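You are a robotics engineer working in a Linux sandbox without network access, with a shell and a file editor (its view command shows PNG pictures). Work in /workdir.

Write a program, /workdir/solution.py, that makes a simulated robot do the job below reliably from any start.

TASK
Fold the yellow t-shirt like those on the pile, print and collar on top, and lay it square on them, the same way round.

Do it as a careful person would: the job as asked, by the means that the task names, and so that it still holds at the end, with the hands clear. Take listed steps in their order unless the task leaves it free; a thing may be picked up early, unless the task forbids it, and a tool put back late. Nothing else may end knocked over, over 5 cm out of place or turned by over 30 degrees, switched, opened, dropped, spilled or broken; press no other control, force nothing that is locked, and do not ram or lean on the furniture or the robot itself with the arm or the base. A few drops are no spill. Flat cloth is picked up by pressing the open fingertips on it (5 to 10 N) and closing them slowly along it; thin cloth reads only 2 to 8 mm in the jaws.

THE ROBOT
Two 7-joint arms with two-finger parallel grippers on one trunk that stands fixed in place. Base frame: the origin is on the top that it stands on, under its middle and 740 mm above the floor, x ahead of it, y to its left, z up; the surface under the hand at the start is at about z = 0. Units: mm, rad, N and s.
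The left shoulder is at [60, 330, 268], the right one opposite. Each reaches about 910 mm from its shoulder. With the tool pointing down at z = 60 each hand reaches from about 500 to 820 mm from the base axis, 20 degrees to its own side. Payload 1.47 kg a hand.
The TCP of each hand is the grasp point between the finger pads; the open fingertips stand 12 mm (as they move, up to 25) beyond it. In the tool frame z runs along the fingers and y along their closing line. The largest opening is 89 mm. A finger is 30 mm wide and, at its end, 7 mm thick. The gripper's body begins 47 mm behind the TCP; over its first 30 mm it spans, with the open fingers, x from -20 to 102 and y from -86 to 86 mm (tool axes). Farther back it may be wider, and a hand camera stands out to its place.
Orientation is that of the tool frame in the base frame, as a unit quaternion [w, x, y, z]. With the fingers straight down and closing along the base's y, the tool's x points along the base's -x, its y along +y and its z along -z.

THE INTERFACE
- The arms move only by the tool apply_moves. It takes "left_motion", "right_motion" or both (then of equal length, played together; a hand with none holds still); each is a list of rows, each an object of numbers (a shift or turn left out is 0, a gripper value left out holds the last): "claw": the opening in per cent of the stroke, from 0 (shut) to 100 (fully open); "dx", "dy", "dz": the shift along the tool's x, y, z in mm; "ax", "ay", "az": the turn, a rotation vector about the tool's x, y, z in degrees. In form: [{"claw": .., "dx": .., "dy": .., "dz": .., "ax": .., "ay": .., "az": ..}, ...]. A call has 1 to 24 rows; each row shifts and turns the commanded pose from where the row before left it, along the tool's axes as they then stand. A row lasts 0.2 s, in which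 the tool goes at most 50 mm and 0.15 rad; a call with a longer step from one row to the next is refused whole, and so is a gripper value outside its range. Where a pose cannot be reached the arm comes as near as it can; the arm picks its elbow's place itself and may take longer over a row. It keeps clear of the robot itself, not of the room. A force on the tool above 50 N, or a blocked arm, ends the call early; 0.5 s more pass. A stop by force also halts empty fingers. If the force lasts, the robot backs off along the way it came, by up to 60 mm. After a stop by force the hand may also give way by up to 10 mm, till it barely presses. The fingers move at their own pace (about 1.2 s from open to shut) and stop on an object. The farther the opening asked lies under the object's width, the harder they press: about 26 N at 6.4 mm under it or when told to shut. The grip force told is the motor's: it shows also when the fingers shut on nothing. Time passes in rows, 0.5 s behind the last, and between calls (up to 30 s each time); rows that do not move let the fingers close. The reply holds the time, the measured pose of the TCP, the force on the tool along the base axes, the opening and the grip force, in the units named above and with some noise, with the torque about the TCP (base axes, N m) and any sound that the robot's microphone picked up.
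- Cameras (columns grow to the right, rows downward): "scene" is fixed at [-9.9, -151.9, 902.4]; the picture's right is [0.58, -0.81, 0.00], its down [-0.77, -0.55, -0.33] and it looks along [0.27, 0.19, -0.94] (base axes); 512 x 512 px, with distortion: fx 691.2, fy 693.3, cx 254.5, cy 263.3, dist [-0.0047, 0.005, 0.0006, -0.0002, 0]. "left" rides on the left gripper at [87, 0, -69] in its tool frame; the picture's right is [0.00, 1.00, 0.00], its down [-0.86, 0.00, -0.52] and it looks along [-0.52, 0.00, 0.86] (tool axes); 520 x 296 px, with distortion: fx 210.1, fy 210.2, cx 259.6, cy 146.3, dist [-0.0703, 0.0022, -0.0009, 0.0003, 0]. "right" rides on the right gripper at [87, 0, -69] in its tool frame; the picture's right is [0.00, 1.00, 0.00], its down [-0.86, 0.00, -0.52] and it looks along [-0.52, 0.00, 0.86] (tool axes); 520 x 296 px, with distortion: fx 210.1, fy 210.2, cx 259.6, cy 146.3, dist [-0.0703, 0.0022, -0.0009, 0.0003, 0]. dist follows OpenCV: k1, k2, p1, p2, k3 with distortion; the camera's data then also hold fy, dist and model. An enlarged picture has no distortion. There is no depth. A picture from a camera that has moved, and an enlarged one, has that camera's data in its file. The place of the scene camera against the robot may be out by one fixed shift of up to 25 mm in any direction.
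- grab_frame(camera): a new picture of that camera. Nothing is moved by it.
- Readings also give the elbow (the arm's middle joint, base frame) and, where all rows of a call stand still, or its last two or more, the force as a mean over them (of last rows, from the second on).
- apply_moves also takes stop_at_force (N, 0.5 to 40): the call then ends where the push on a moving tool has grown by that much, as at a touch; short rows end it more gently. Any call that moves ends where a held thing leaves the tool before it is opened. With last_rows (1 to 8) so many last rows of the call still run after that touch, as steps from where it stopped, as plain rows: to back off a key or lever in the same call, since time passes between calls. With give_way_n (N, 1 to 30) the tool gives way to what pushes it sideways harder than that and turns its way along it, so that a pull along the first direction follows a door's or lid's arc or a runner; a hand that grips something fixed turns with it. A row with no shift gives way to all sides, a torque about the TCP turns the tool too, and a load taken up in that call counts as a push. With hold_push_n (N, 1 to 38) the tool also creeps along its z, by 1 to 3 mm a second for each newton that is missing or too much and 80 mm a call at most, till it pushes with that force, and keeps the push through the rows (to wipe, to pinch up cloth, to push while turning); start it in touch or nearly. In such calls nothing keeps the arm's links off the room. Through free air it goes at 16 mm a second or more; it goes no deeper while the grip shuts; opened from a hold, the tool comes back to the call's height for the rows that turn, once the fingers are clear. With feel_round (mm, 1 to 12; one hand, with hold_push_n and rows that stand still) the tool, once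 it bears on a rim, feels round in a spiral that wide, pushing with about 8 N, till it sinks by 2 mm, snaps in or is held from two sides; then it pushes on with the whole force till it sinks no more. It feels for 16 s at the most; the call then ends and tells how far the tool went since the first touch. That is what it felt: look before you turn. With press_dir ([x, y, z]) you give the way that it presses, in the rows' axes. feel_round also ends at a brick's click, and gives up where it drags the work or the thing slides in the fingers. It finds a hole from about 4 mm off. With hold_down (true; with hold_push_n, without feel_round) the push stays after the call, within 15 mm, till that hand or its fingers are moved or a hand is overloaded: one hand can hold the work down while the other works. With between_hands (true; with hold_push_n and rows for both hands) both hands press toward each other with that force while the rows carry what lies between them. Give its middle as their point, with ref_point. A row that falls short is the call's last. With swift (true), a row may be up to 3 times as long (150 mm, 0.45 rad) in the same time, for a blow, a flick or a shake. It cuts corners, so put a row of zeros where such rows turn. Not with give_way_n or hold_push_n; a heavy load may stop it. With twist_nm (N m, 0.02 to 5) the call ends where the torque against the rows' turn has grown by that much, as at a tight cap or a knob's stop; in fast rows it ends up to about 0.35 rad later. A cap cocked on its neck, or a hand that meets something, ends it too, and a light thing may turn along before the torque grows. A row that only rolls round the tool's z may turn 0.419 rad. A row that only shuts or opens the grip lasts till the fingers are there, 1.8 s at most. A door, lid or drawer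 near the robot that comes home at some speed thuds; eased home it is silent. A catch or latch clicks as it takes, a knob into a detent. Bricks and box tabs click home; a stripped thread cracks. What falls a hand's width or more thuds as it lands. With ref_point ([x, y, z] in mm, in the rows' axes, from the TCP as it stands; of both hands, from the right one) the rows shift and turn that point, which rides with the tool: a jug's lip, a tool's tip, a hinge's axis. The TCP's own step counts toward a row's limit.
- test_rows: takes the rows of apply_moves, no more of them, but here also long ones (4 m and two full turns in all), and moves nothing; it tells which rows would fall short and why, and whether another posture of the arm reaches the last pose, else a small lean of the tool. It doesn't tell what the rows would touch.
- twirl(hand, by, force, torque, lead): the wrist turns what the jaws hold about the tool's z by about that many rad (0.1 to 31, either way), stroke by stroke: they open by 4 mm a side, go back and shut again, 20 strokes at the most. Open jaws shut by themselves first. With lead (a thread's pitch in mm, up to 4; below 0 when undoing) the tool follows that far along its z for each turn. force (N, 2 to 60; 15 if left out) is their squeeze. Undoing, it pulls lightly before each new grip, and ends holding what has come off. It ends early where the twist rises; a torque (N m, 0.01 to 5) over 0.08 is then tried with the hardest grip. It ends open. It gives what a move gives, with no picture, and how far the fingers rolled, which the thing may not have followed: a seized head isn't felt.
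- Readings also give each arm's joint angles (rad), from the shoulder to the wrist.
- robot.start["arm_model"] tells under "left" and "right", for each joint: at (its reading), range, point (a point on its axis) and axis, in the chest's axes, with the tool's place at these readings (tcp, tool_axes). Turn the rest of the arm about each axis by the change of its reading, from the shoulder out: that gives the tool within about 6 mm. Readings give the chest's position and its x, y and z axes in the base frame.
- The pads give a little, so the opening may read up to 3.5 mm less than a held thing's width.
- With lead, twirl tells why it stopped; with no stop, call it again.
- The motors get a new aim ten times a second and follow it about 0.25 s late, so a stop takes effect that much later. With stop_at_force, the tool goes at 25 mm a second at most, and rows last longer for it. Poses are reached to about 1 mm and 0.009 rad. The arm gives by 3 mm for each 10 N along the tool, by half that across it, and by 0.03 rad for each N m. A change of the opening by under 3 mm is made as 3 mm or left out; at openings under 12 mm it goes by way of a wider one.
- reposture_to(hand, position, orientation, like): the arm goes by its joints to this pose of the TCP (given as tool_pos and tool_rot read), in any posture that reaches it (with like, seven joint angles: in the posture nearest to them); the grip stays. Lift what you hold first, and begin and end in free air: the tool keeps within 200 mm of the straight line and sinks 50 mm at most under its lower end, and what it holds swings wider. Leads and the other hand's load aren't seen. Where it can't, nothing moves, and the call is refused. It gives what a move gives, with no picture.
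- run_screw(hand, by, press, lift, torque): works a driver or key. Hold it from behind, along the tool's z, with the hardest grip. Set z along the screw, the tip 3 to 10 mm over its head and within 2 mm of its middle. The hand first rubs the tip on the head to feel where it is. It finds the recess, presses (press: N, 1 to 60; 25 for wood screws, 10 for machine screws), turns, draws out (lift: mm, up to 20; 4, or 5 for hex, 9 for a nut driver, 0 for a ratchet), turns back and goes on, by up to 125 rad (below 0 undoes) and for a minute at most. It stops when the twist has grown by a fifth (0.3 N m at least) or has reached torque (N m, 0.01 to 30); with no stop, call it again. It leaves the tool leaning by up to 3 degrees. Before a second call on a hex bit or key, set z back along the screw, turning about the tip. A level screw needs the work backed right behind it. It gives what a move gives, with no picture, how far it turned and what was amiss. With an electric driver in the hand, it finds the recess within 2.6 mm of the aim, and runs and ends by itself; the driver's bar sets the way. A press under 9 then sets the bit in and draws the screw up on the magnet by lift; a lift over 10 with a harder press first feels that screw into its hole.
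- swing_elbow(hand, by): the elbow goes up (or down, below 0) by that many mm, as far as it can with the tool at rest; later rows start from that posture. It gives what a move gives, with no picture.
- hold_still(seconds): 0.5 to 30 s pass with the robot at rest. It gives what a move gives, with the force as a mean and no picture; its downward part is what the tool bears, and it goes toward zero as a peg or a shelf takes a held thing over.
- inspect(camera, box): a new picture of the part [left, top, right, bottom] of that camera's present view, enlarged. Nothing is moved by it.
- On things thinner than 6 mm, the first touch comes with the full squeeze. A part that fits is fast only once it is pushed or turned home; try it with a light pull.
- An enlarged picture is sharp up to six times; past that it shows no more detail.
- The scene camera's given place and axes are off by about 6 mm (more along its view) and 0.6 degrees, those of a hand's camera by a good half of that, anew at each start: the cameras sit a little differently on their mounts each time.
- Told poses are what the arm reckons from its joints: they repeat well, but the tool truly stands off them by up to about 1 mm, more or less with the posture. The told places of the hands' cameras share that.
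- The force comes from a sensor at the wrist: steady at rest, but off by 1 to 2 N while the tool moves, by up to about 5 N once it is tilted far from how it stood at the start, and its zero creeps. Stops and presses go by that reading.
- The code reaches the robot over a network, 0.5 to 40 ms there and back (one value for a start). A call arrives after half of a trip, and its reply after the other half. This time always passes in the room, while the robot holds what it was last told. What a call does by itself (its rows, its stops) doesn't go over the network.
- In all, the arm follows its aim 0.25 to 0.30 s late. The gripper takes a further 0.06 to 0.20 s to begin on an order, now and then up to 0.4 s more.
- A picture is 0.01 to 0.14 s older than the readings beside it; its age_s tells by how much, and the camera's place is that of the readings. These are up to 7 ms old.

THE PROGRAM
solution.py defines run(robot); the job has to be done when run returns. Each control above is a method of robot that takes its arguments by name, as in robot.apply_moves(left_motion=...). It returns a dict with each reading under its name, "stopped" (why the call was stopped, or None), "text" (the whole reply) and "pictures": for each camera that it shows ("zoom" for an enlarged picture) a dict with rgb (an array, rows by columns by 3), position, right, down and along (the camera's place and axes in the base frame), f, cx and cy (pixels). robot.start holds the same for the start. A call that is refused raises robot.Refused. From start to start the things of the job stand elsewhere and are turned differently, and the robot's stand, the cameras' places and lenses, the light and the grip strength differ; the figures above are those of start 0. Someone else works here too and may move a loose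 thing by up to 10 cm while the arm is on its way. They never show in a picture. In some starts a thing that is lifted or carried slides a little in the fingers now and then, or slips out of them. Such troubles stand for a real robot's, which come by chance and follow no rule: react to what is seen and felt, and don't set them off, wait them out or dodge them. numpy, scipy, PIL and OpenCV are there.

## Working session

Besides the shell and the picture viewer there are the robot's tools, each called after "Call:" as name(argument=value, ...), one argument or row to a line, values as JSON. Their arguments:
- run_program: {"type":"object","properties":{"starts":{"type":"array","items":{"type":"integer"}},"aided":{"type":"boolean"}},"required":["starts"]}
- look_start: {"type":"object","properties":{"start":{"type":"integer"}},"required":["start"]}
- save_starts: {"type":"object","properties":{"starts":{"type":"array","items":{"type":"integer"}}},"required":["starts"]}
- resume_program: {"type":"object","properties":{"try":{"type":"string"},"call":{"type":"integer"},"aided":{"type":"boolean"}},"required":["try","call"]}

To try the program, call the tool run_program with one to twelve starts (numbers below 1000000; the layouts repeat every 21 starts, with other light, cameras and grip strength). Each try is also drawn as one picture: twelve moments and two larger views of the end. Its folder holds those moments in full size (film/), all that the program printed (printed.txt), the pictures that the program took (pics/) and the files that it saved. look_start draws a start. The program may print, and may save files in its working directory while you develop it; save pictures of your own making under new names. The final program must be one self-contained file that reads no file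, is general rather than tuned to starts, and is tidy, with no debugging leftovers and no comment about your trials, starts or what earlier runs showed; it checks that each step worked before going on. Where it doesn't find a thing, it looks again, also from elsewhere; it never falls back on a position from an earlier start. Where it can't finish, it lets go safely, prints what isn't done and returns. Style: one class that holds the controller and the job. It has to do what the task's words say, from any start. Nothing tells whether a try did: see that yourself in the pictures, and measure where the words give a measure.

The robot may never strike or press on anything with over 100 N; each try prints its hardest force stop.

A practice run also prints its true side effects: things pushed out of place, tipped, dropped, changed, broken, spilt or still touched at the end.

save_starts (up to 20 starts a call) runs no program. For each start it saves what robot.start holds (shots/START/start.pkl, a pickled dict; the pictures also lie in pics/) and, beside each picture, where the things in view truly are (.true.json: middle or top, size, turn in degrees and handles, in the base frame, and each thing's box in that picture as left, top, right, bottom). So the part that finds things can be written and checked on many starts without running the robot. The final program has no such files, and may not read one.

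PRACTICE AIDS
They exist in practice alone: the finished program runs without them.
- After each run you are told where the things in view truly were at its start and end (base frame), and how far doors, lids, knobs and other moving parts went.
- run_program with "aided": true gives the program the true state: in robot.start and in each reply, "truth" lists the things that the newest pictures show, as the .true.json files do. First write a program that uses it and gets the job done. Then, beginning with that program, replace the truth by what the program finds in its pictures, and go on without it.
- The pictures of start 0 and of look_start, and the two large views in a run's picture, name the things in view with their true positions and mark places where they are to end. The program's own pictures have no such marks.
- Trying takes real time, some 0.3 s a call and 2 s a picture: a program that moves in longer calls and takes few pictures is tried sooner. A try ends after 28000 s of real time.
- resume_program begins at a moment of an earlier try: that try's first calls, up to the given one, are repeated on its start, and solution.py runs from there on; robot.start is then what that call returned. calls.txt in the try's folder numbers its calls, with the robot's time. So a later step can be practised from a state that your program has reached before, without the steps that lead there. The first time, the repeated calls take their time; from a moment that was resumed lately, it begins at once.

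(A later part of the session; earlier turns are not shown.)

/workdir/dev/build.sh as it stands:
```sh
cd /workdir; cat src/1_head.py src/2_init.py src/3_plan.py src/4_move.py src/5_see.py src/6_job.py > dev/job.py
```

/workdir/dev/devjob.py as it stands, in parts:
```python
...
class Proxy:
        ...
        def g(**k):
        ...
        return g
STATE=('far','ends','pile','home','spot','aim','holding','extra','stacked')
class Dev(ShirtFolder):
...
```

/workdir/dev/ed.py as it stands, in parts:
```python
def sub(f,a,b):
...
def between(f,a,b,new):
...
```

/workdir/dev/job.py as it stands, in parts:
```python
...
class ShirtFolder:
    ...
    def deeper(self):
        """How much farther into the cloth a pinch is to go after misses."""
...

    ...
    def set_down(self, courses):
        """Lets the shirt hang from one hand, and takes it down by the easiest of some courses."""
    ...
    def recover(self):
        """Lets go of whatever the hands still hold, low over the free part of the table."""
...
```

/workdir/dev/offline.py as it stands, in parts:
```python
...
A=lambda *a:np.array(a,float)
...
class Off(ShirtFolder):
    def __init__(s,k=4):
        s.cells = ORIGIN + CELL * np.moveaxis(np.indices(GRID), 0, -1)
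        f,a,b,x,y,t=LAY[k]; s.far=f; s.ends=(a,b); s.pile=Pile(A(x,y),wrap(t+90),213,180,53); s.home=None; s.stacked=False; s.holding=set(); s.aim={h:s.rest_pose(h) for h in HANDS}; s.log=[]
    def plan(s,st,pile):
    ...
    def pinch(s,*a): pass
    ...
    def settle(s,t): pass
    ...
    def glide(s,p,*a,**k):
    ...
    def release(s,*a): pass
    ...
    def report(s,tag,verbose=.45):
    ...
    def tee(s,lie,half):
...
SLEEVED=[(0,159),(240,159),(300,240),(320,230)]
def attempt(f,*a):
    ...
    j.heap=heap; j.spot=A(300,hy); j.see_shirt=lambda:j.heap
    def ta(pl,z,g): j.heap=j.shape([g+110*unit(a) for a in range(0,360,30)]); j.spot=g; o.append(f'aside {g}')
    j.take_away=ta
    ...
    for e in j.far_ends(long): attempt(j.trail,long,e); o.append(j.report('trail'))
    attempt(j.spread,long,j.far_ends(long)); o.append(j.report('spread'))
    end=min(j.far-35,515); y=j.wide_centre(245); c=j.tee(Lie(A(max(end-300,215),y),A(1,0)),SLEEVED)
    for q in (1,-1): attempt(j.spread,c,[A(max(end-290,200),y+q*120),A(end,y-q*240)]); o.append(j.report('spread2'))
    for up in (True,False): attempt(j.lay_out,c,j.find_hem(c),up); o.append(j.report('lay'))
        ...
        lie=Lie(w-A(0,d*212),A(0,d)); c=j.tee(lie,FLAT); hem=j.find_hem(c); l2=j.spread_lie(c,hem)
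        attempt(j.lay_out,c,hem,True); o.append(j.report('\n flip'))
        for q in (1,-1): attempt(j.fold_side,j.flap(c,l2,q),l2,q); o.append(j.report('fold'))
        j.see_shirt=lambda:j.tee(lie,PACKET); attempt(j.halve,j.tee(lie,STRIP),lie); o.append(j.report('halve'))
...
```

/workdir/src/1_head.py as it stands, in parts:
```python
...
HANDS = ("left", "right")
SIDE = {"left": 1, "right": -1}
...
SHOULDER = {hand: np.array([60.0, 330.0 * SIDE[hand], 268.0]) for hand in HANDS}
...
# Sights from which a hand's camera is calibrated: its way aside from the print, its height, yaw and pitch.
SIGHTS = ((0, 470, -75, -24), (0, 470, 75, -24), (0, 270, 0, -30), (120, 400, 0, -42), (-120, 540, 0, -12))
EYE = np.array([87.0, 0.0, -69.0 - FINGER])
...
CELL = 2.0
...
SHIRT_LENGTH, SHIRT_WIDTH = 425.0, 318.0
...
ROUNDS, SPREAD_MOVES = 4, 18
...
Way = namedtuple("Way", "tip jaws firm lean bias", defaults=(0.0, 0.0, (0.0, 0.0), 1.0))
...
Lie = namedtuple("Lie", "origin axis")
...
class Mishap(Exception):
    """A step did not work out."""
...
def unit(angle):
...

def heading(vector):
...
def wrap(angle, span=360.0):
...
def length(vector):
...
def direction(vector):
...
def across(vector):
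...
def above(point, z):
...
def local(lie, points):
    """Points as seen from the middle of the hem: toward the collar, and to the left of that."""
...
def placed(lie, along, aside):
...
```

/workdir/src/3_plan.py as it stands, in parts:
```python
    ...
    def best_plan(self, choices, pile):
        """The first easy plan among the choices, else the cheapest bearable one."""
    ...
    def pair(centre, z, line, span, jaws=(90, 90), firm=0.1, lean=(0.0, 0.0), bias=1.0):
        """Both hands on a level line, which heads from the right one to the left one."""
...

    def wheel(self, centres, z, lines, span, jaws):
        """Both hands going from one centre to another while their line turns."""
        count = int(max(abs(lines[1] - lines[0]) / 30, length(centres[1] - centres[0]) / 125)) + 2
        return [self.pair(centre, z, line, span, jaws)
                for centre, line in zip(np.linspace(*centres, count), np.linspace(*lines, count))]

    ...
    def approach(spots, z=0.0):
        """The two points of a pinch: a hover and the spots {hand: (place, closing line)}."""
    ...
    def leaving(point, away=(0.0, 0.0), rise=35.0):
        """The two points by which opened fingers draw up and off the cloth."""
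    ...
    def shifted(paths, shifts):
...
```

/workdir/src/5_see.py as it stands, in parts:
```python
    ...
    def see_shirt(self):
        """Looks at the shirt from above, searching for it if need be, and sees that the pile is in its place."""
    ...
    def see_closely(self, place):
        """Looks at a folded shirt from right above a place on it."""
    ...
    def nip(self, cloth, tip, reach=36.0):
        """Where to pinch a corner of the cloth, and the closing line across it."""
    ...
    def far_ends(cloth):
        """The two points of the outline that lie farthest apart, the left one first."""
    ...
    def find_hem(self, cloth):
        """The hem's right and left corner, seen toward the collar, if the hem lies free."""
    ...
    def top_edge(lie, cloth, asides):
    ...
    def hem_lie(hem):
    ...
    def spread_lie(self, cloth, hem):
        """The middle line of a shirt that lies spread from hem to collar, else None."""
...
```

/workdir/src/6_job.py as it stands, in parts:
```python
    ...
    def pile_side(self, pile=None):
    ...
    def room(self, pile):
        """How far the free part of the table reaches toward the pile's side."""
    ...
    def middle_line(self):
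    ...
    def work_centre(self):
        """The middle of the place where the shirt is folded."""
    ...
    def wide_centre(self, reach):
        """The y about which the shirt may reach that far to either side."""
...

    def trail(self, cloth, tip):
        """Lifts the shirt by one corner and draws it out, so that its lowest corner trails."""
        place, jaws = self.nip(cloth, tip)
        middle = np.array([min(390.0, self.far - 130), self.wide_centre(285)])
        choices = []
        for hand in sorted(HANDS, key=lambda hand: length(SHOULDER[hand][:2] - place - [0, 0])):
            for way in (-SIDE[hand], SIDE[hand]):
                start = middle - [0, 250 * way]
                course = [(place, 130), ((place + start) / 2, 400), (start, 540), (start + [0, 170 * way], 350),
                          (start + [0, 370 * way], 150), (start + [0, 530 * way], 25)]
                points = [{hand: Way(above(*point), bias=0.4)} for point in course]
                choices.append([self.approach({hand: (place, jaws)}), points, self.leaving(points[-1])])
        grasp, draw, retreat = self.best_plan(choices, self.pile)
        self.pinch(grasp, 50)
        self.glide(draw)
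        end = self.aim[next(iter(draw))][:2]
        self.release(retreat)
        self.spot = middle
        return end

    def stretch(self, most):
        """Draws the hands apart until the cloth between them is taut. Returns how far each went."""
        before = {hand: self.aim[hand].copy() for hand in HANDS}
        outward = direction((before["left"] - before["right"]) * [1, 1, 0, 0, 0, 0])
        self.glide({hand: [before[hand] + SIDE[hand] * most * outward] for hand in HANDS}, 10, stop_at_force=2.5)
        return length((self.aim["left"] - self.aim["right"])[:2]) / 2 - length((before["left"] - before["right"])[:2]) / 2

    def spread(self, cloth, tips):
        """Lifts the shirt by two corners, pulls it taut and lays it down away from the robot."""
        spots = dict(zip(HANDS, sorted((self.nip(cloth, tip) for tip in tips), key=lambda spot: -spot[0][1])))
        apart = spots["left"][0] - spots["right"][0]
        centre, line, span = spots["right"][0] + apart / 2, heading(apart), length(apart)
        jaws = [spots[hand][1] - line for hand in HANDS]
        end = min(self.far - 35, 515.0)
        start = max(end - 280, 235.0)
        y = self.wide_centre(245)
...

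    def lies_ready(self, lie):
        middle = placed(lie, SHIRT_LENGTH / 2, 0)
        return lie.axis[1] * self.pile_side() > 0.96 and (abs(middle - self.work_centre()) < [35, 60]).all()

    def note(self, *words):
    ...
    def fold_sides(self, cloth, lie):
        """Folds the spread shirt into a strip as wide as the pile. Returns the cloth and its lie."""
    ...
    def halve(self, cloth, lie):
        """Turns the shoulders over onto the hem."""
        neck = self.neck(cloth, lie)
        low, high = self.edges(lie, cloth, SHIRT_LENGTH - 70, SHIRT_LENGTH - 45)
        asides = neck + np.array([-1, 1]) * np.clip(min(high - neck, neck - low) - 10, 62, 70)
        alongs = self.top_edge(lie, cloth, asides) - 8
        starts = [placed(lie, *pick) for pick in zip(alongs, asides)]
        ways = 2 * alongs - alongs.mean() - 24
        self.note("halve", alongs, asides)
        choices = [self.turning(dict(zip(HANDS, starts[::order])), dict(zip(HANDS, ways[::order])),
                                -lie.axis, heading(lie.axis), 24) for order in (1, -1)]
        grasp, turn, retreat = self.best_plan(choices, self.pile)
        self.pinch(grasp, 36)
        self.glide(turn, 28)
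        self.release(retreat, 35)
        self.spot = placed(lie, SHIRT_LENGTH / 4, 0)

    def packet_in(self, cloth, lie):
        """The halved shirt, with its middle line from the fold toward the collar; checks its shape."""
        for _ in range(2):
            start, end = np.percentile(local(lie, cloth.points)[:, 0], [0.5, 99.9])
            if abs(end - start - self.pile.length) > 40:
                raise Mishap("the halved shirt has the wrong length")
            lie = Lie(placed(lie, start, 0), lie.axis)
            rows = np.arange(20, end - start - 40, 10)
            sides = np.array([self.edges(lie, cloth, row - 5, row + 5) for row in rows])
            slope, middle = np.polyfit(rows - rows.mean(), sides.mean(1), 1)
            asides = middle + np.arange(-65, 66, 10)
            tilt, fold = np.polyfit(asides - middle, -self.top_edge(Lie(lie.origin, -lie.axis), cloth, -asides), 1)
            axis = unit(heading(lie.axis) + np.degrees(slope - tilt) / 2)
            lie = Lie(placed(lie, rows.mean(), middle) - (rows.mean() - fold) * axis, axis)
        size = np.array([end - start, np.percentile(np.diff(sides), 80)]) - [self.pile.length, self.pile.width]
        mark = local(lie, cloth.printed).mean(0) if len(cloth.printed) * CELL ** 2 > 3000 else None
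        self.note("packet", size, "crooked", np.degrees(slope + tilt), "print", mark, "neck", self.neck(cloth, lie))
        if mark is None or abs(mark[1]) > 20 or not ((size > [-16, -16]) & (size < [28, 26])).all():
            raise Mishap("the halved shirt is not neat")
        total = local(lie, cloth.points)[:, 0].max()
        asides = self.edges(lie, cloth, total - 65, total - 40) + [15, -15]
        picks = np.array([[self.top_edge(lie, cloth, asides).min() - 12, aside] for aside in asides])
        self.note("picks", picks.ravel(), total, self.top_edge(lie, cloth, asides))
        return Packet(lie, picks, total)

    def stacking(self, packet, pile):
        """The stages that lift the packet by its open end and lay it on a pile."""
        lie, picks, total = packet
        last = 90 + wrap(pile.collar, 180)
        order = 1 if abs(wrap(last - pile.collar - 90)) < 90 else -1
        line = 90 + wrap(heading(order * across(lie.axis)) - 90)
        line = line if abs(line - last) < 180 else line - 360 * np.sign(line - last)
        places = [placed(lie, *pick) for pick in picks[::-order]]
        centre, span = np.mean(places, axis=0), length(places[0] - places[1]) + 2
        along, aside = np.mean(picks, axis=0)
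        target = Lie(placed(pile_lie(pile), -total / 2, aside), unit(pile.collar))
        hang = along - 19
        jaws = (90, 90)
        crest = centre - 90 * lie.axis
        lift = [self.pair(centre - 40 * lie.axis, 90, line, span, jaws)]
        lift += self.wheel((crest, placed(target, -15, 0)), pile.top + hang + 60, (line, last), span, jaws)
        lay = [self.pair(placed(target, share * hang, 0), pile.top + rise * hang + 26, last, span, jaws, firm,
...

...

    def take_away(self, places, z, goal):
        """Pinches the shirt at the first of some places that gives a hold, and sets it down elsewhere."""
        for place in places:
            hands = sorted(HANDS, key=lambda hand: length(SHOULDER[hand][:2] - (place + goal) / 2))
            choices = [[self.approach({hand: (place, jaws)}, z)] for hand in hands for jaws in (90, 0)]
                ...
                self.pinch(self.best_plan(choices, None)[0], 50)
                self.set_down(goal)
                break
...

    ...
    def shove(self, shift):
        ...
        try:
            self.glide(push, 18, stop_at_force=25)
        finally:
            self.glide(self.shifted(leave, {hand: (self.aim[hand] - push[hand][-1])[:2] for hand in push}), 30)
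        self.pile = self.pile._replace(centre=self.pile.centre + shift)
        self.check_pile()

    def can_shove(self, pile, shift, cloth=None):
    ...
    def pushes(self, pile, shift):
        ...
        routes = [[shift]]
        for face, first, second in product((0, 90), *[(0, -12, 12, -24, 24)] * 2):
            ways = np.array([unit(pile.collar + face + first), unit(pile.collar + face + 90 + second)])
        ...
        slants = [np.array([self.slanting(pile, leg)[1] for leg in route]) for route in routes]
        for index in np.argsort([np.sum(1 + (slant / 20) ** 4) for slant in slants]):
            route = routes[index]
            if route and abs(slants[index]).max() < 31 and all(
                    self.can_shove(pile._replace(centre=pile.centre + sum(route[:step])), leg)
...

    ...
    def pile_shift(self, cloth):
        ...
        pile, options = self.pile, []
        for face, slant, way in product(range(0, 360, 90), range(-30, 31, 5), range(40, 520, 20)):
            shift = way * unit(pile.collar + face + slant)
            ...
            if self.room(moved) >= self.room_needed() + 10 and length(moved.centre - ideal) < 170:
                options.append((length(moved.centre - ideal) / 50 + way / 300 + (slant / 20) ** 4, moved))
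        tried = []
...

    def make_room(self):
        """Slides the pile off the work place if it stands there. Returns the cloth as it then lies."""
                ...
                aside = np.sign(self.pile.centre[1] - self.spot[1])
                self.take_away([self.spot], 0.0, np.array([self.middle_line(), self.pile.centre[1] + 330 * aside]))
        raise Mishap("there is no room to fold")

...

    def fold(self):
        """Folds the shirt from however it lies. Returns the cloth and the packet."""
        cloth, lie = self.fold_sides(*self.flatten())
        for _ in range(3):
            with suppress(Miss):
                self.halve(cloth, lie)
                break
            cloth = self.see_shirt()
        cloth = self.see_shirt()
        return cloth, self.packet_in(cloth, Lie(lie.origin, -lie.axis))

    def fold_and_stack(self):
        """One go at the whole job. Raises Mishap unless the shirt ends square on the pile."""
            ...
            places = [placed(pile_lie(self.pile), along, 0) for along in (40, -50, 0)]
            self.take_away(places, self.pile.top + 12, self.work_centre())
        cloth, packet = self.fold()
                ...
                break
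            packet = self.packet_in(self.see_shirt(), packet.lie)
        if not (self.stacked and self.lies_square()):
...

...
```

```bash
cd /workdir; cat > tmp/e3.py <<'E'
import sys; sys.path.insert(0,'dev')
from ed import *
sub('1_head.py','(120, 400, 0, -42), (-120, 540, 0, -12))','(150, 400, 0, -42), (-150, 540, 0, -12))')
between('6_job.py','    def trail(','    def stretch(','''    def trails(self):
        """The two courses on which one hand draws the hanging shirt out across the table."""
        side = self.pile_side()
        inner = min(self.room(self.pile) - 20, 320)
        outer = max(inner - 640, -430, side * self.ends[side < 0] + 130)
        line = np.array([[min(390.0, self.far - 130), side * y] for y in np.linspace(inner, outer, 4)])
        return [list(zip(places, (540, 360, 180, 25))) for places in (line, line[::-1])]

    def trail(self, cloth, tip):
        """Lifts the shirt by one corner and draws it out, so that its lowest corner trails."""
        place, jaws = self.nip(cloth, tip)
        choices = []
        for hand in sorted(HANDS, key=lambda hand: length(SHOULDER[hand][:2] - place)):
            for course in sorted(self.trails(), key=lambda course: -SIDE[hand] * course[0][0][1]):
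                course = [(place, 130), ((place + course[0][0]) / 2, 400), *course]
                points = [{hand: Way(above(*point), bias=0.4)} for point in course]
                choices.append([self.approach({hand: (place, jaws)}), points, self.leaving(points[-1])])
        grasp, draw, retreat = self.best_plan(choices, self.pile)
        self.pinch(grasp, 50)
        self.glide(draw)
        end = self.aim[next(iter(draw))][:2]
        self.release(retreat)
        self.spot = end + 230 * direction(next(iter(draw.values()))[-3, :2] - end)
        return end

''')
between('6_job.py','    def spread(','    def lies_ready(','''    def spread(self, cloth, tips, way, face_up):
        """Lifts the shirt by two corners, pulls it taut and lays it down going away (way 1) or coming back (-1).

        Returns where the hands let go, and whether the print is then due to be up.
        """
        nips = [self.nip(cloth, tip) for tip in tips]
        centre, span = (nips[0][0] + nips[1][0]) / 2, length(nips[0][0] - nips[1][0])
        outer = min(self.far - (35 if way > 0 else 65), 520.0)
        inner = max(outer - (270 if way > 0 else 295), 245.0 if way > 0 else 200.0)
        start, end = (inner, outer)[::way]
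        y, wide = self.wide_centre(245), max(span, 480.0)

        def flips(line):
            return way * across(unit(line)) @ (cloth.points.mean(0) - centre) < 0

        choices = []
        for spots in (dict(zip(HANDS, nips)), dict(zip(HANDS, nips[::-1]))):
            line = 90 + wrap(heading(spots["left"][0] - spots["right"][0]) - 90)
            jaws = [spots[hand][1] - line for hand in HANDS]
            lift, *lay = [self.pair(np.array([x, y]), z, 90, width, jaws, 0.02, bias=0.4) for x, z, width in (
                (350, 380, span - 10), (350, 380, wide), (start, 350, wide), (start, 300, wide),
                (0.4 * start + 0.6 * end, 140, wide), (end, 22, wide))]
            if abs(line - 90) < 112:
                choices.append((face_up != flips(line), [
                    self.approach(spots), [self.pair(centre, 120, line, span - 10, jaws), lift],
                    lay, self.leaving(lay[-1], (10 * way, 0))]))
        choices.sort(key=lambda choice: choice[0])
        grasp, lift, lay, retreat = self.best_plan([stages for _, stages in choices], self.pile)
        self.pinch(grasp)
        self.glide(lift)
        self.stretch(max(490 - span, 30) / 2)
        slack = (wide - (self.aim["left"][1] - self.aim["right"][1])) / 2 + 3
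        shifts = {hand: (0, -SIDE[hand] * slack) for hand in HANDS}
        self.glide(self.shifted(lay, shifts), 38)
        held = [self.aim[hand][:2] for hand in HANDS]
        self.release(self.shifted(retreat, shifts))
        self.spot = np.array([(start + end) / 2, y])
        return held, face_up != flips(heading(grasp["left"][-1] - grasp["right"][-1]))

    def laying(self, cloth, hem, face_up):
        """The ways to lift the shirt by its hem and lay it print down across the table."""
        lie = self.hem_lie(hem)
        asides = np.array([-1, 1]) * (length(hem[1] - hem[0]) / 2 - 24 - self.deeper())
        alongs = np.clip(-self.top_edge(Lie(lie.origin, -lie.axis), cloth, -asides), -15, 25) + 8 + self.deeper()
        places = [placed(lie, *pick) for pick in zip(alongs, asides)]
        centre, span = np.mean(places, axis=0), length(places[1] - places[0]) - 2
        goal = Lie(self.work_centre(), np.array([0.0, self.pile_side()]))
        choices = []
        for order in (1, -1):
            line = 90 + wrap(heading(order * across(lie.axis)) - 90)
            last = 90 + wrap(heading(order * across(goal.axis)) + 180 * face_up - 90, 359)
            if abs(line - 90) > 115 or abs(line - last) > 130:
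                continue
            spots = {hand: (place, line + 90) for hand, place in zip(HANDS, places[::-order])}
            crest = np.clip(centre + 170 * lie.axis, [330, -200], [420, 200])
            lift = [self.pair(centre + 45 * lie.axis, 120, line, span, firm=0.3),
                    self.pair((centre + 45 * lie.axis + crest) / 2, 330, line, span, firm=0.3)]
            turn = self.wheel((crest, placed(goal, SHIRT_LENGTH / 2 + 30, 0)), 455, (line, last), span)
            lay = [self.pair(placed(goal, SHIRT_LENGTH / 2 - back, 0), z, last, span, firm=0.3)
                   for back, z in ((-30, 425), (-10, 390), (175, 225), (305, 90), (370, 35))]
            lay.append(self.pair(placed(goal, 18 - SHIRT_LENGTH / 2, 0), 19, last, span, firm=0.5,
                                 lean=0.3 * goal.axis, bias=3.0))
            choices.append([self.approach(spots), lift + turn[:1], turn[1:], lay, self.leaving(lay[-1], -40 * goal.axis, 0)])
        return choices

    def lay_out(self, cloth, hem, face_up):
        """Lays the shirt out by its hem. Returns False if the arms cannot turn it as needed."""
        try:
            grasp, lift, turn, lay, retreat = self.best_plan(self.laying(cloth, hem, face_up), self.pile)
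        except Mishap:
            return False
        self.pinch(grasp, 40, self.hem_lie(hem).axis)
        self.glide(lift, 40)
        self.glide(turn, 30)
        self.settle(1.5)
        self.glide(lay, 34)
        self.release(retreat, 35)
        self.spot = self.work_centre()
        return True

    @staticmethod
    def next_tips(cloth, held):
        """The corner that trailed when the shirt was last laid down, and the held end farthest from it."""
        normal = across(held[0] - held[1])
        free = cloth.outline[(cloth.outline @ normal * np.sign((cloth.points.mean(0) - held[0]) @ normal)).argmax()]
        end = max(held, key=lambda place: length(place - free))
        return [free, cloth.outline[(cloth.outline @ (end - free)).argmax()]]

    def sleeve_tips(self, cloth, hem):
        """The tips of both sleeves, of a shirt whose hem lies free."""
        points = local(self.hem_lie(hem), cloth.outline)
        return [cloth.outline[(points @ [0.4, 0.92 * side]).argmax()] for side in (-1, 1)]

    def faces_up(self, cloth, hem, guess):
        """Whether the shirt's front is up, as far as that shows; the shoulders may be flopped over the print."""
        shown = len(cloth.printed) * CELL ** 2
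        if not hem:
            return shown > 1500
        lie = self.hem_lie(hem)
        top = self.top_edge(lie, cloth, [0])[0]
        if shown > 40:
            return local(lie, cloth.printed)[:, 0].min() < top - 50
        return guess and top < 0.85 * SHIRT_LENGTH

    def flatten(self):
        """Works on the shirt until it lies spread and print down. Returns the cloth and its lie."""
        trails, spreads, lays, held, face_up = 0, 0, 0, [], False
        for _ in range(SPREAD_MOVES):
            cloth = self.make_room()
            hem = None if trails else self.find_hem(cloth)
            face_up = self.faces_up(cloth, hem, face_up)
            ends = self.far_ends(cloth)
            try:
                if hem:
                    lie = self.spread_lie(cloth, hem)
                    if lie and not face_up and self.lies_ready(lie):
                        return cloth, lie
                    whole = local(self.hem_lie(hem), cloth.points)[:, 0].max() > 0.96 * SHIRT_LENGTH
                    if lays < 1 + whole and self.lay_out(cloth, hem, face_up):
                        spreads, lays, held, face_up = 0, lays + 1, [], False
                    else:
                        held, face_up = self.spread(cloth, self.sleeve_tips(cloth, hem), -1, face_up)
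                        spreads, lays = 2, 0
                elif 0 < spreads < 4:
                    held, face_up = self.spread(cloth, self.next_tips(cloth, held), (-1) ** spreads, face_up)
                    spreads += 1
                elif not spreads and length(ends[0] - ends[1]) > 475 - 35 * trails:
                    held, face_up = self.spread(cloth, ends, 1, face_up)
                    trails, spreads, lays = 0, 1, 0
                else:
                    origin = held[0] if len(held) == 1 else cloth.points.mean(0)
                    held = [self.trail(cloth, cloth.outline[length(cloth.outline - origin).argmax()])]
                    trails, spreads, lays = trails + 1, 0, 0
            except Mishap as mishap:
                self.note(mishap)
                if not isinstance(mishap, Miss) or self.misses > 3:
                    self.recover()
                    trails, spreads, lays, held = 0, 4, 0, []
        raise Mishap("the shirt would not lie flat")

''')
sub('3_plan.py','''    def wheel(self, centres, z, lines, span, jaws):''','''    def wheel(self, centres, z, lines, span):''')
sub('3_plan.py','''self.pair(centre, z, line, span, jaws)
''','''self.pair(centre, z, line, span, firm=0.3)
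''')
sub('6_job.py','pile.top + hang + 60, (line, last), span, jaws)','pile.top + hang + 60, (line, last), span)')
# misses go deeper
sub('6_job.py','''        alongs = self.top_edge(lie, cloth, asides) - 8
''','''        alongs = self.top_edge(lie, cloth, asides) - 9 - self.deeper()
''')
sub('6_job.py','''self.top_edge(lie, cloth, asides).min() - 12, aside]''','''self.top_edge(lie, cloth, asides).min() - 12 - self.deeper(), aside]''')
between('6_job.py','    def fold(self):','    def fold_and_stack(','''    def fold(self):
        """Folds the shirt from however it lies. Returns the cloth and the packet."""
        _, lie = self.fold_sides(*self.flatten())
        for _ in range(4):
            with suppress(Miss):
                self.halve(self.see_closely(placed(lie, SHIRT_LENGTH - 40, 0)), lie)
                break
        cloth = self.see_closely(placed(lie, SHIRT_LENGTH / 5, 0))
        return cloth, self.packet_in(cloth, Lie(lie.origin, -lie.axis))

''')
sub('6_job.py','''            packet = self.packet_in(self.see_shirt(), packet.lie)''','''            packet = self.packet_in(self.see_closely(placed(packet.lie, 0.6 * packet.length, 0)), packet.lie)''')
sub('6_job.py','''    def take_away(self, places, z, goal):
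        """Pinches the shirt at the first of some places that gives a hold, and sets it down elsewhere."""
        for place in places:
            hands = sorted(HANDS, key=lambda hand: length(SHOULDER[hand][:2] - (place + goal) / 2))''','''    def take_away(self, places, z, courses):
        """Pinches the shirt at the first of some places that gives a hold, and sets it down elsewhere."""
        for place in places:
            hands = sorted(HANDS, key=lambda hand: length(SHOULDER[hand][:2] - (place + courses[0][0][0]) / 2))''')
sub('6_job.py','self.set_down(goal)','self.set_down(courses)')
sub('6_job.py','''                self.take_away([self.spot], 0.0, np.array([self.middle_line(), self.pile.centre[1] + 330 * aside]))''','''                goal = np.array([self.middle_line(), self.pile.centre[1] + 330 * aside])
                self.take_away([self.spot], 0.0, [[(goal, 520), (goal, 70)]])''')
sub('6_job.py','self.pile.top + 12, self.work_centre())','self.pile.top + 12, self.trails())')
# shoves
sub('6_job.py','*[(0, -12, 12, -24, 24)] * 2','*[(0, -8, 8, -15, 15)] * 2')
sub('6_job.py','np.sum(1 + (slant / 20) ** 4)','np.sum(1 + (slant / 14) ** 4)')
sub('6_job.py','abs(slants[index]).max() < 31','abs(slants[index]).max() < 17')
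sub('6_job.py','range(-30, 31, 5), range(40, 520, 20)','range(-15, 16, 5), range(40, 520, 20)')
sub('6_job.py','way / 300 + (slant / 20) ** 4','way / 300 + (slant / 14) ** 4')
sub('6_job.py','''        try:
            self.glide(push, 18, stop_at_force=25)
        finally:
            self.glide(self.shifted(leave, {hand: (self.aim[hand] - push[hand][-1])[:2] for hand in push}), 30)
        self.pile = self.pile._replace(centre=self.pile.centre + shift)
''','''        (hand, path), = push.items()
        with suppress(Mishap):
            self.glide(push, 18, stop_at_force=25)
        short = (self.aim[hand] - path[-1])[:2]
        for _ in range(2):
            with suppress(Mishap):
                self.glide(self.shifted(leave, {hand: short}), 30)
                break
        self.pile = self.pile._replace(centre=self.pile.centre + shift + short)
''')
sub('/workdir/dev/offline.py','s.stacked=False;','s.stacked=False; s.misses=0; s.mounts={};')
sub('/workdir/dev/offline.py','def ta(pl,z,g): j.heap','def ta(pl,z,g): g=g[0][0][0]; j.heap')
sub('/workdir/dev/offline.py','attempt(j.spread,long,j.far_ends(long))','attempt(j.spread,long,j.far_ends(long),1,False)')
sub('/workdir/dev/offline.py','c=j.tee(Lie(A(max(end-300,215),y),A(1,0)),SLEEVED)','c=j.tee(Lie(A(min(j.far-70,515),y),A(-1,0)),SLEEVED)')
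sub('/workdir/dev/offline.py','A(end,y-q*240)])','A(end,y-q*240)],-1,False)')
sub('/workdir/dev/offline.py',"attempt(j.lay_out,c,hem,True); o.append(j.report('\\n flip'))","attempt(j.lay_out,c,hem,False); o.append(j.report('\\n relay'));attempt(j.spread,c,j.sleeve_tips(c,hem),-1,True); o.append(j.report('respread'))")
sub('/workdir/dev/devjob.py',"'extra','stacked')","'extra','stacked','mounts','misses')")
E
python3 tmp/e3.py && bash dev/build.sh; (python3 dev/offline.py 0 1 2 3 5 6 8 9 10 12 > tmp/o1.txt 2>&1 &) ; python3 dev/offline.py 13 14 15 16 19 20 4 7 11 17 18 > tmp/o2.txt 2>&1; sleep 5; cat tmp/o1.txt tmp/o2.txt
```

```text
== 0 work [360.  -0.] trail:1/0.00 trail:0/0.00 trail:1/0.00 spread:2/0.00 spread2:3/0.00 spread2:3/0.00 lay:7/0.00 lay:11/0.10 
 relay:6/0.00 respread:3/0.00 fold:5/0.04 fold:5/0.01 halve:13/0.04,11/0.14 stack [ 265. -425.]:11/0.06,22/0.08,22/0.08 13s
== 1 aside [ 360. -410.] bring [354. 355.]:40/0.31,4/0.01,62/2.24,72/3.10,11/0.00,57/2.10,101/5.13,11/0.00,25/0.16,40/0.31,127/0.78 work [360.   -20.65] trail:6/0.08 trail:1/0.00 trail:0/0.00 spread:2/0.00 spread2:2/0.01 spread2:3/0.02 lay:6/0.01 lay:9/0.02 
 relay:6/0.01 respread:3/0.01 fold:6/0.05 fold:5/0.03 halve:29/1.19,9/0.02 stack [354. 355.]:4/0.01,22/0.37,22/0.37 back [array([ -48.37, -460.22]), array([-101.39,   25.28])] 16s
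== 2 work [360.   0.] trail:3/0.00 trail:0/0.00 trail:0/0.00 spread:1/0.00 spread2:2/0.00 spread2:2/0.00 lay:7/0.00 lay:9/0.03 
 relay:6/0.02 respread:3/0.02 fold:5/0.01 fold:5/0.04 halve:18/0.11,12/0.03 stack [259. 338.]:78/4.06,13/0.00,16/0.10,101/1.42,16/0.06,13/0.00,16/0.10,25/0.19,25/0.19 back [array([-31.11, 196.45])] 16s
== 3 work [360.   -36.69] trail:1/0.00 trail:1/0.00 trail:0/0.00 spread:1/0.00 spread2:2/0.00 spread2:3/0.02 lay:5/0.00 lay:10/0.01 
 relay:5/0.00 respread:3/0.00 fold:7/0.09 fold:5/0.02 halve:24/0.33,10/0.04 stack [318. 348.]:16/0.07,21/0.08,21/0.08 13s
== 5 bring [299. 328.]:11/0.00,21/0.07,53/0.82,258/1.58,53/0.82,258/1.58,52/0.81,259/1.58,53/0.82,258/1.58,52/0.81,259/1.58,53/0.82,258/1.58,52/0.81,259/1.58,53/0.82,258/1.58,52/0.81,259/1.58,53/0.82,258/1.58,51/0.80,252/0.34,11/0.00,12/0.02 work [360.   -65.52] trail:0/0.00 trail:1/0.00 trail:0/0.00 spread:1/0.00 spread2:2/0.00 spread2:6/0.17 lay:5/0.04 lay:10/0.00 
 relay:6/0.06 respread:2/0.00 fold:12/0.30 fold:5/0.04 halve:37/1.63,10/0.02 stack [299. 328.]:21/0.07,33/0.14,33/0.14 back [array([ 27.36, -75.18])] 17s
== 6 work [360.   0.] trail:3/0.00 trail:0/0.00 trail:0/0.00 spread:1/0.00 spread2:2/0.00 spread2:2/0.00 lay:7/0.00 lay:9/0.03 
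 relay:6/0.02 respread:3/0.02 fold:5/0.01 fold:5/0.04 halve:18/0.11,12/0.03 stack [389. 411.]:526/18.73,23/0.32,7/0.01,14/0.00,23/0.32,7/0.01,21/0.04,21/0.04 back [array([-174.73,  131.67])] 13s
== 8 bring [ 362. -342.]:14/0.05,4/0.00,13/0.01,14/0.05,34/0.07 work [360.    49.72] trail:3/0.00 trail:0/0.00 trail:1/0.00 spread:2/0.00 spread2:5/0.12 spread2:2/0.00 lay:5/0.00 lay:11/0.06 
 relay:4/0.00 respread:2/0.01 fold:5/0.02 fold:9/0.15 halve:18/0.03,17/0.23 stack [ 362. -342.]:4/0.00,14/0.04,14/0.04 back [array([-103.28,  194.25])] 14s
MISHAP the arms cannot reach
== 13 work [330.   0.] trail:5/0.08 trail:0/0.00 trail:0/0.00 spread:0/0.00 spread2:2/0.01 spread2:2/0.01 lay:6/0.01 lay:12/0.08 
 relay:5/0.01 respread:3/0.03 fold:7/0.06 fold:6/0.02 halve:17/0.10,11/0.03 stack [213. 640.]:2474/163.13,13/0.00,29/0.56,1010/15.09 13s
== 14 work [345.   0.] trail:3/0.11 trail:0/0.00 trail:0/0.00 spread:0/0.00 spread2:2/0.01 spread2:2/0.00 lay:6/0.00 lay:9/0.04 
 relay:5/0.00 respread:3/0.01 fold:6/0.04 fold:6/0.02 halve:20/0.19,11/0.05 stack [296. 491.]:15/0.04,22/0.08,22/0.08 12s
== 15 work [277.   0.] trail:3/0.00 trail:0/0.00 trail:0/0.00 spread:0/0.00 spread2:2/0.01 spread2:2/0.01 lay:6/0.02 lay:17/0.17 
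 relay:6/0.02 respread:5/0.00 fold:14/0.14 fold:6/0.02 halve:20/0.12,16/0.20 stack [290. 512.]:18/0.03,26/0.04,26/0.04 12s
== 16 work [360.   0.] trail:1/0.00 trail:1/0.00 trail:0/0.00 spread:1/0.00 spread2:2/0.00 spread2:2/0.00 lay:7/0.00 lay:9/0.03 
 relay:6/0.02 respread:3/0.02 fold:5/0.01 fold:5/0.04 halve:18/0.11,12/0.03 stack [261. 375.]:18/0.04,68/4.03,177/5.96,1138/8.15,180/6.31,1136/8.02,142/1.79,943/2.71,11/0.00,20/0.04,67/1.08,15/0.04,11/0.00,20/0.04,29/0.04,29/0.04 back [array([13.84, 78.48])] 12s
== 19 bring [287. 339.]:11/0.01,13/0.05,11/0.00,11/0.01,17/0.07 work [277.   -26.98] trail:0/0.00 trail:1/0.00 trail:1/0.04 spread:1/0.04 spread2:2/0.00 spread2:5/0.00 lay:7/0.02 lay:24/0.85
   left strain 0.00 at [ 410 -212   23    0    0    9] q [-1.03  0.95 -0.    1.12  0.09  1.21 -1.06] short 0 rear -18 front 522
   right strain 0.20 at [ 143 -245   19    6   31    2] q [ 0.41 -0.33  0.    3.01  0.24  0.99  0.14] short 0 rear -51 front 334
   gap 2 [50, 7, 8] [ 410 -245   19    0    0    4] [ 143 -245   19    6   31    2]
   
 relay:8/0.02 respread:4/0.03 fold:24/0.43 fold:6/0.02 halve:26/0.15,14/0.13 stack [287. 339.]:13/0.05,20/0.07,20/0.07 back [array([ -8.32, -59.19])] 11s
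== 20 bring [263. 348.]:14/0.00,16/0.04,11/0.00,93/1.70,209/1.22,1066/85.14,570/10.10,260/12.54,191/2.12,12/0.06,93/1.90,200/0.88,11/0.00,100/3.13,191/0.88,11/0.00,108/2.39,213/0.23,14/0.00,40/0.63 work [360. -29.] trail:4/0.03 trail:1/0.00 trail:0/0.00 spread:1/0.00 spread2:2/0.00 spread2:3/0.01 lay:5/0.00 lay:9/0.04 
 relay:5/0.01 respread:3/0.00 fold:7/0.09 fold:5/0.02 halve:21/0.10,9/0.01 stack [263. 348.]:16/0.04,22/0.03,22/0.03 back [array([  30.91, -251.72]), array([-30.91,  -8.28])] 14s
== 4 work [360.   -44.34] trail:1/0.00 trail:1/0.00 trail:0/0.00 spread:1/0.00 spread2:2/0.02 spread2:4/0.05 lay:5/0.00 lay:10/0.01 
 relay:4/0.00 respread:3/0.01 fold:8/0.14 fold:5/0.02 halve:31/0.91,10/0.02 stack [351. 310.]:11/0.07,16/0.08,16/0.08 8s
== 7 work [360.   -33.34] trail:1/0.00 trail:1/0.00 trail:0/0.00 spread:1/0.00 spread2:2/0.01 spread2:3/0.02 lay:5/0.00 lay:9/0.03 
 relay:5/0.00 respread:3/0.00 fold:7/0.11 fold:5/0.02 halve:48/2.73,10/0.04 stack [326. 321.]:10/0.02,17/0.03,17/0.03 10s
== 11 work [360.   -26.59] trail:1/0.00 trail:1/0.00 trail:0/0.00 spread:1/0.00 spread2:2/0.00 spread2:3/0.00 lay:5/0.00 lay:9/0.03 
 relay:5/0.02 respread:3/0.00 fold:6/0.08 fold:5/0.03 halve:21/0.31,10/0.02 stack [364. 349.]:7/0.02,15/0.06,15/0.06 13s
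== 17 work [360.   0.] trail:2/0.01 trail:1/0.00 trail:0/0.00 spread:1/0.00 spread2:2/0.00 spread2:2/0.00 lay:7/0.00 lay:9/0.03 
 relay:6/0.02 respread:3/0.02 fold:5/0.01 fold:5/0.04 halve:18/0.11,12/0.03 stack [277. 402.]:15/0.10,21/0.10,21/0.10 12s
== 18 work [360.   0.] trail:1/0.00 trail:1/0.00 trail:0/0.00 spread:1/0.00 spread2:2/0.00 spread2:3/0.00 lay:7/0.00 lay:9/0.03 
 relay:6/0.02 respread:3/0.02 fold:5/0.01 fold:5/0.04 halve:18/0.11,12/0.03 stack [328. 388.]:8/0.03,19/0.08,19/0.08 9s
```

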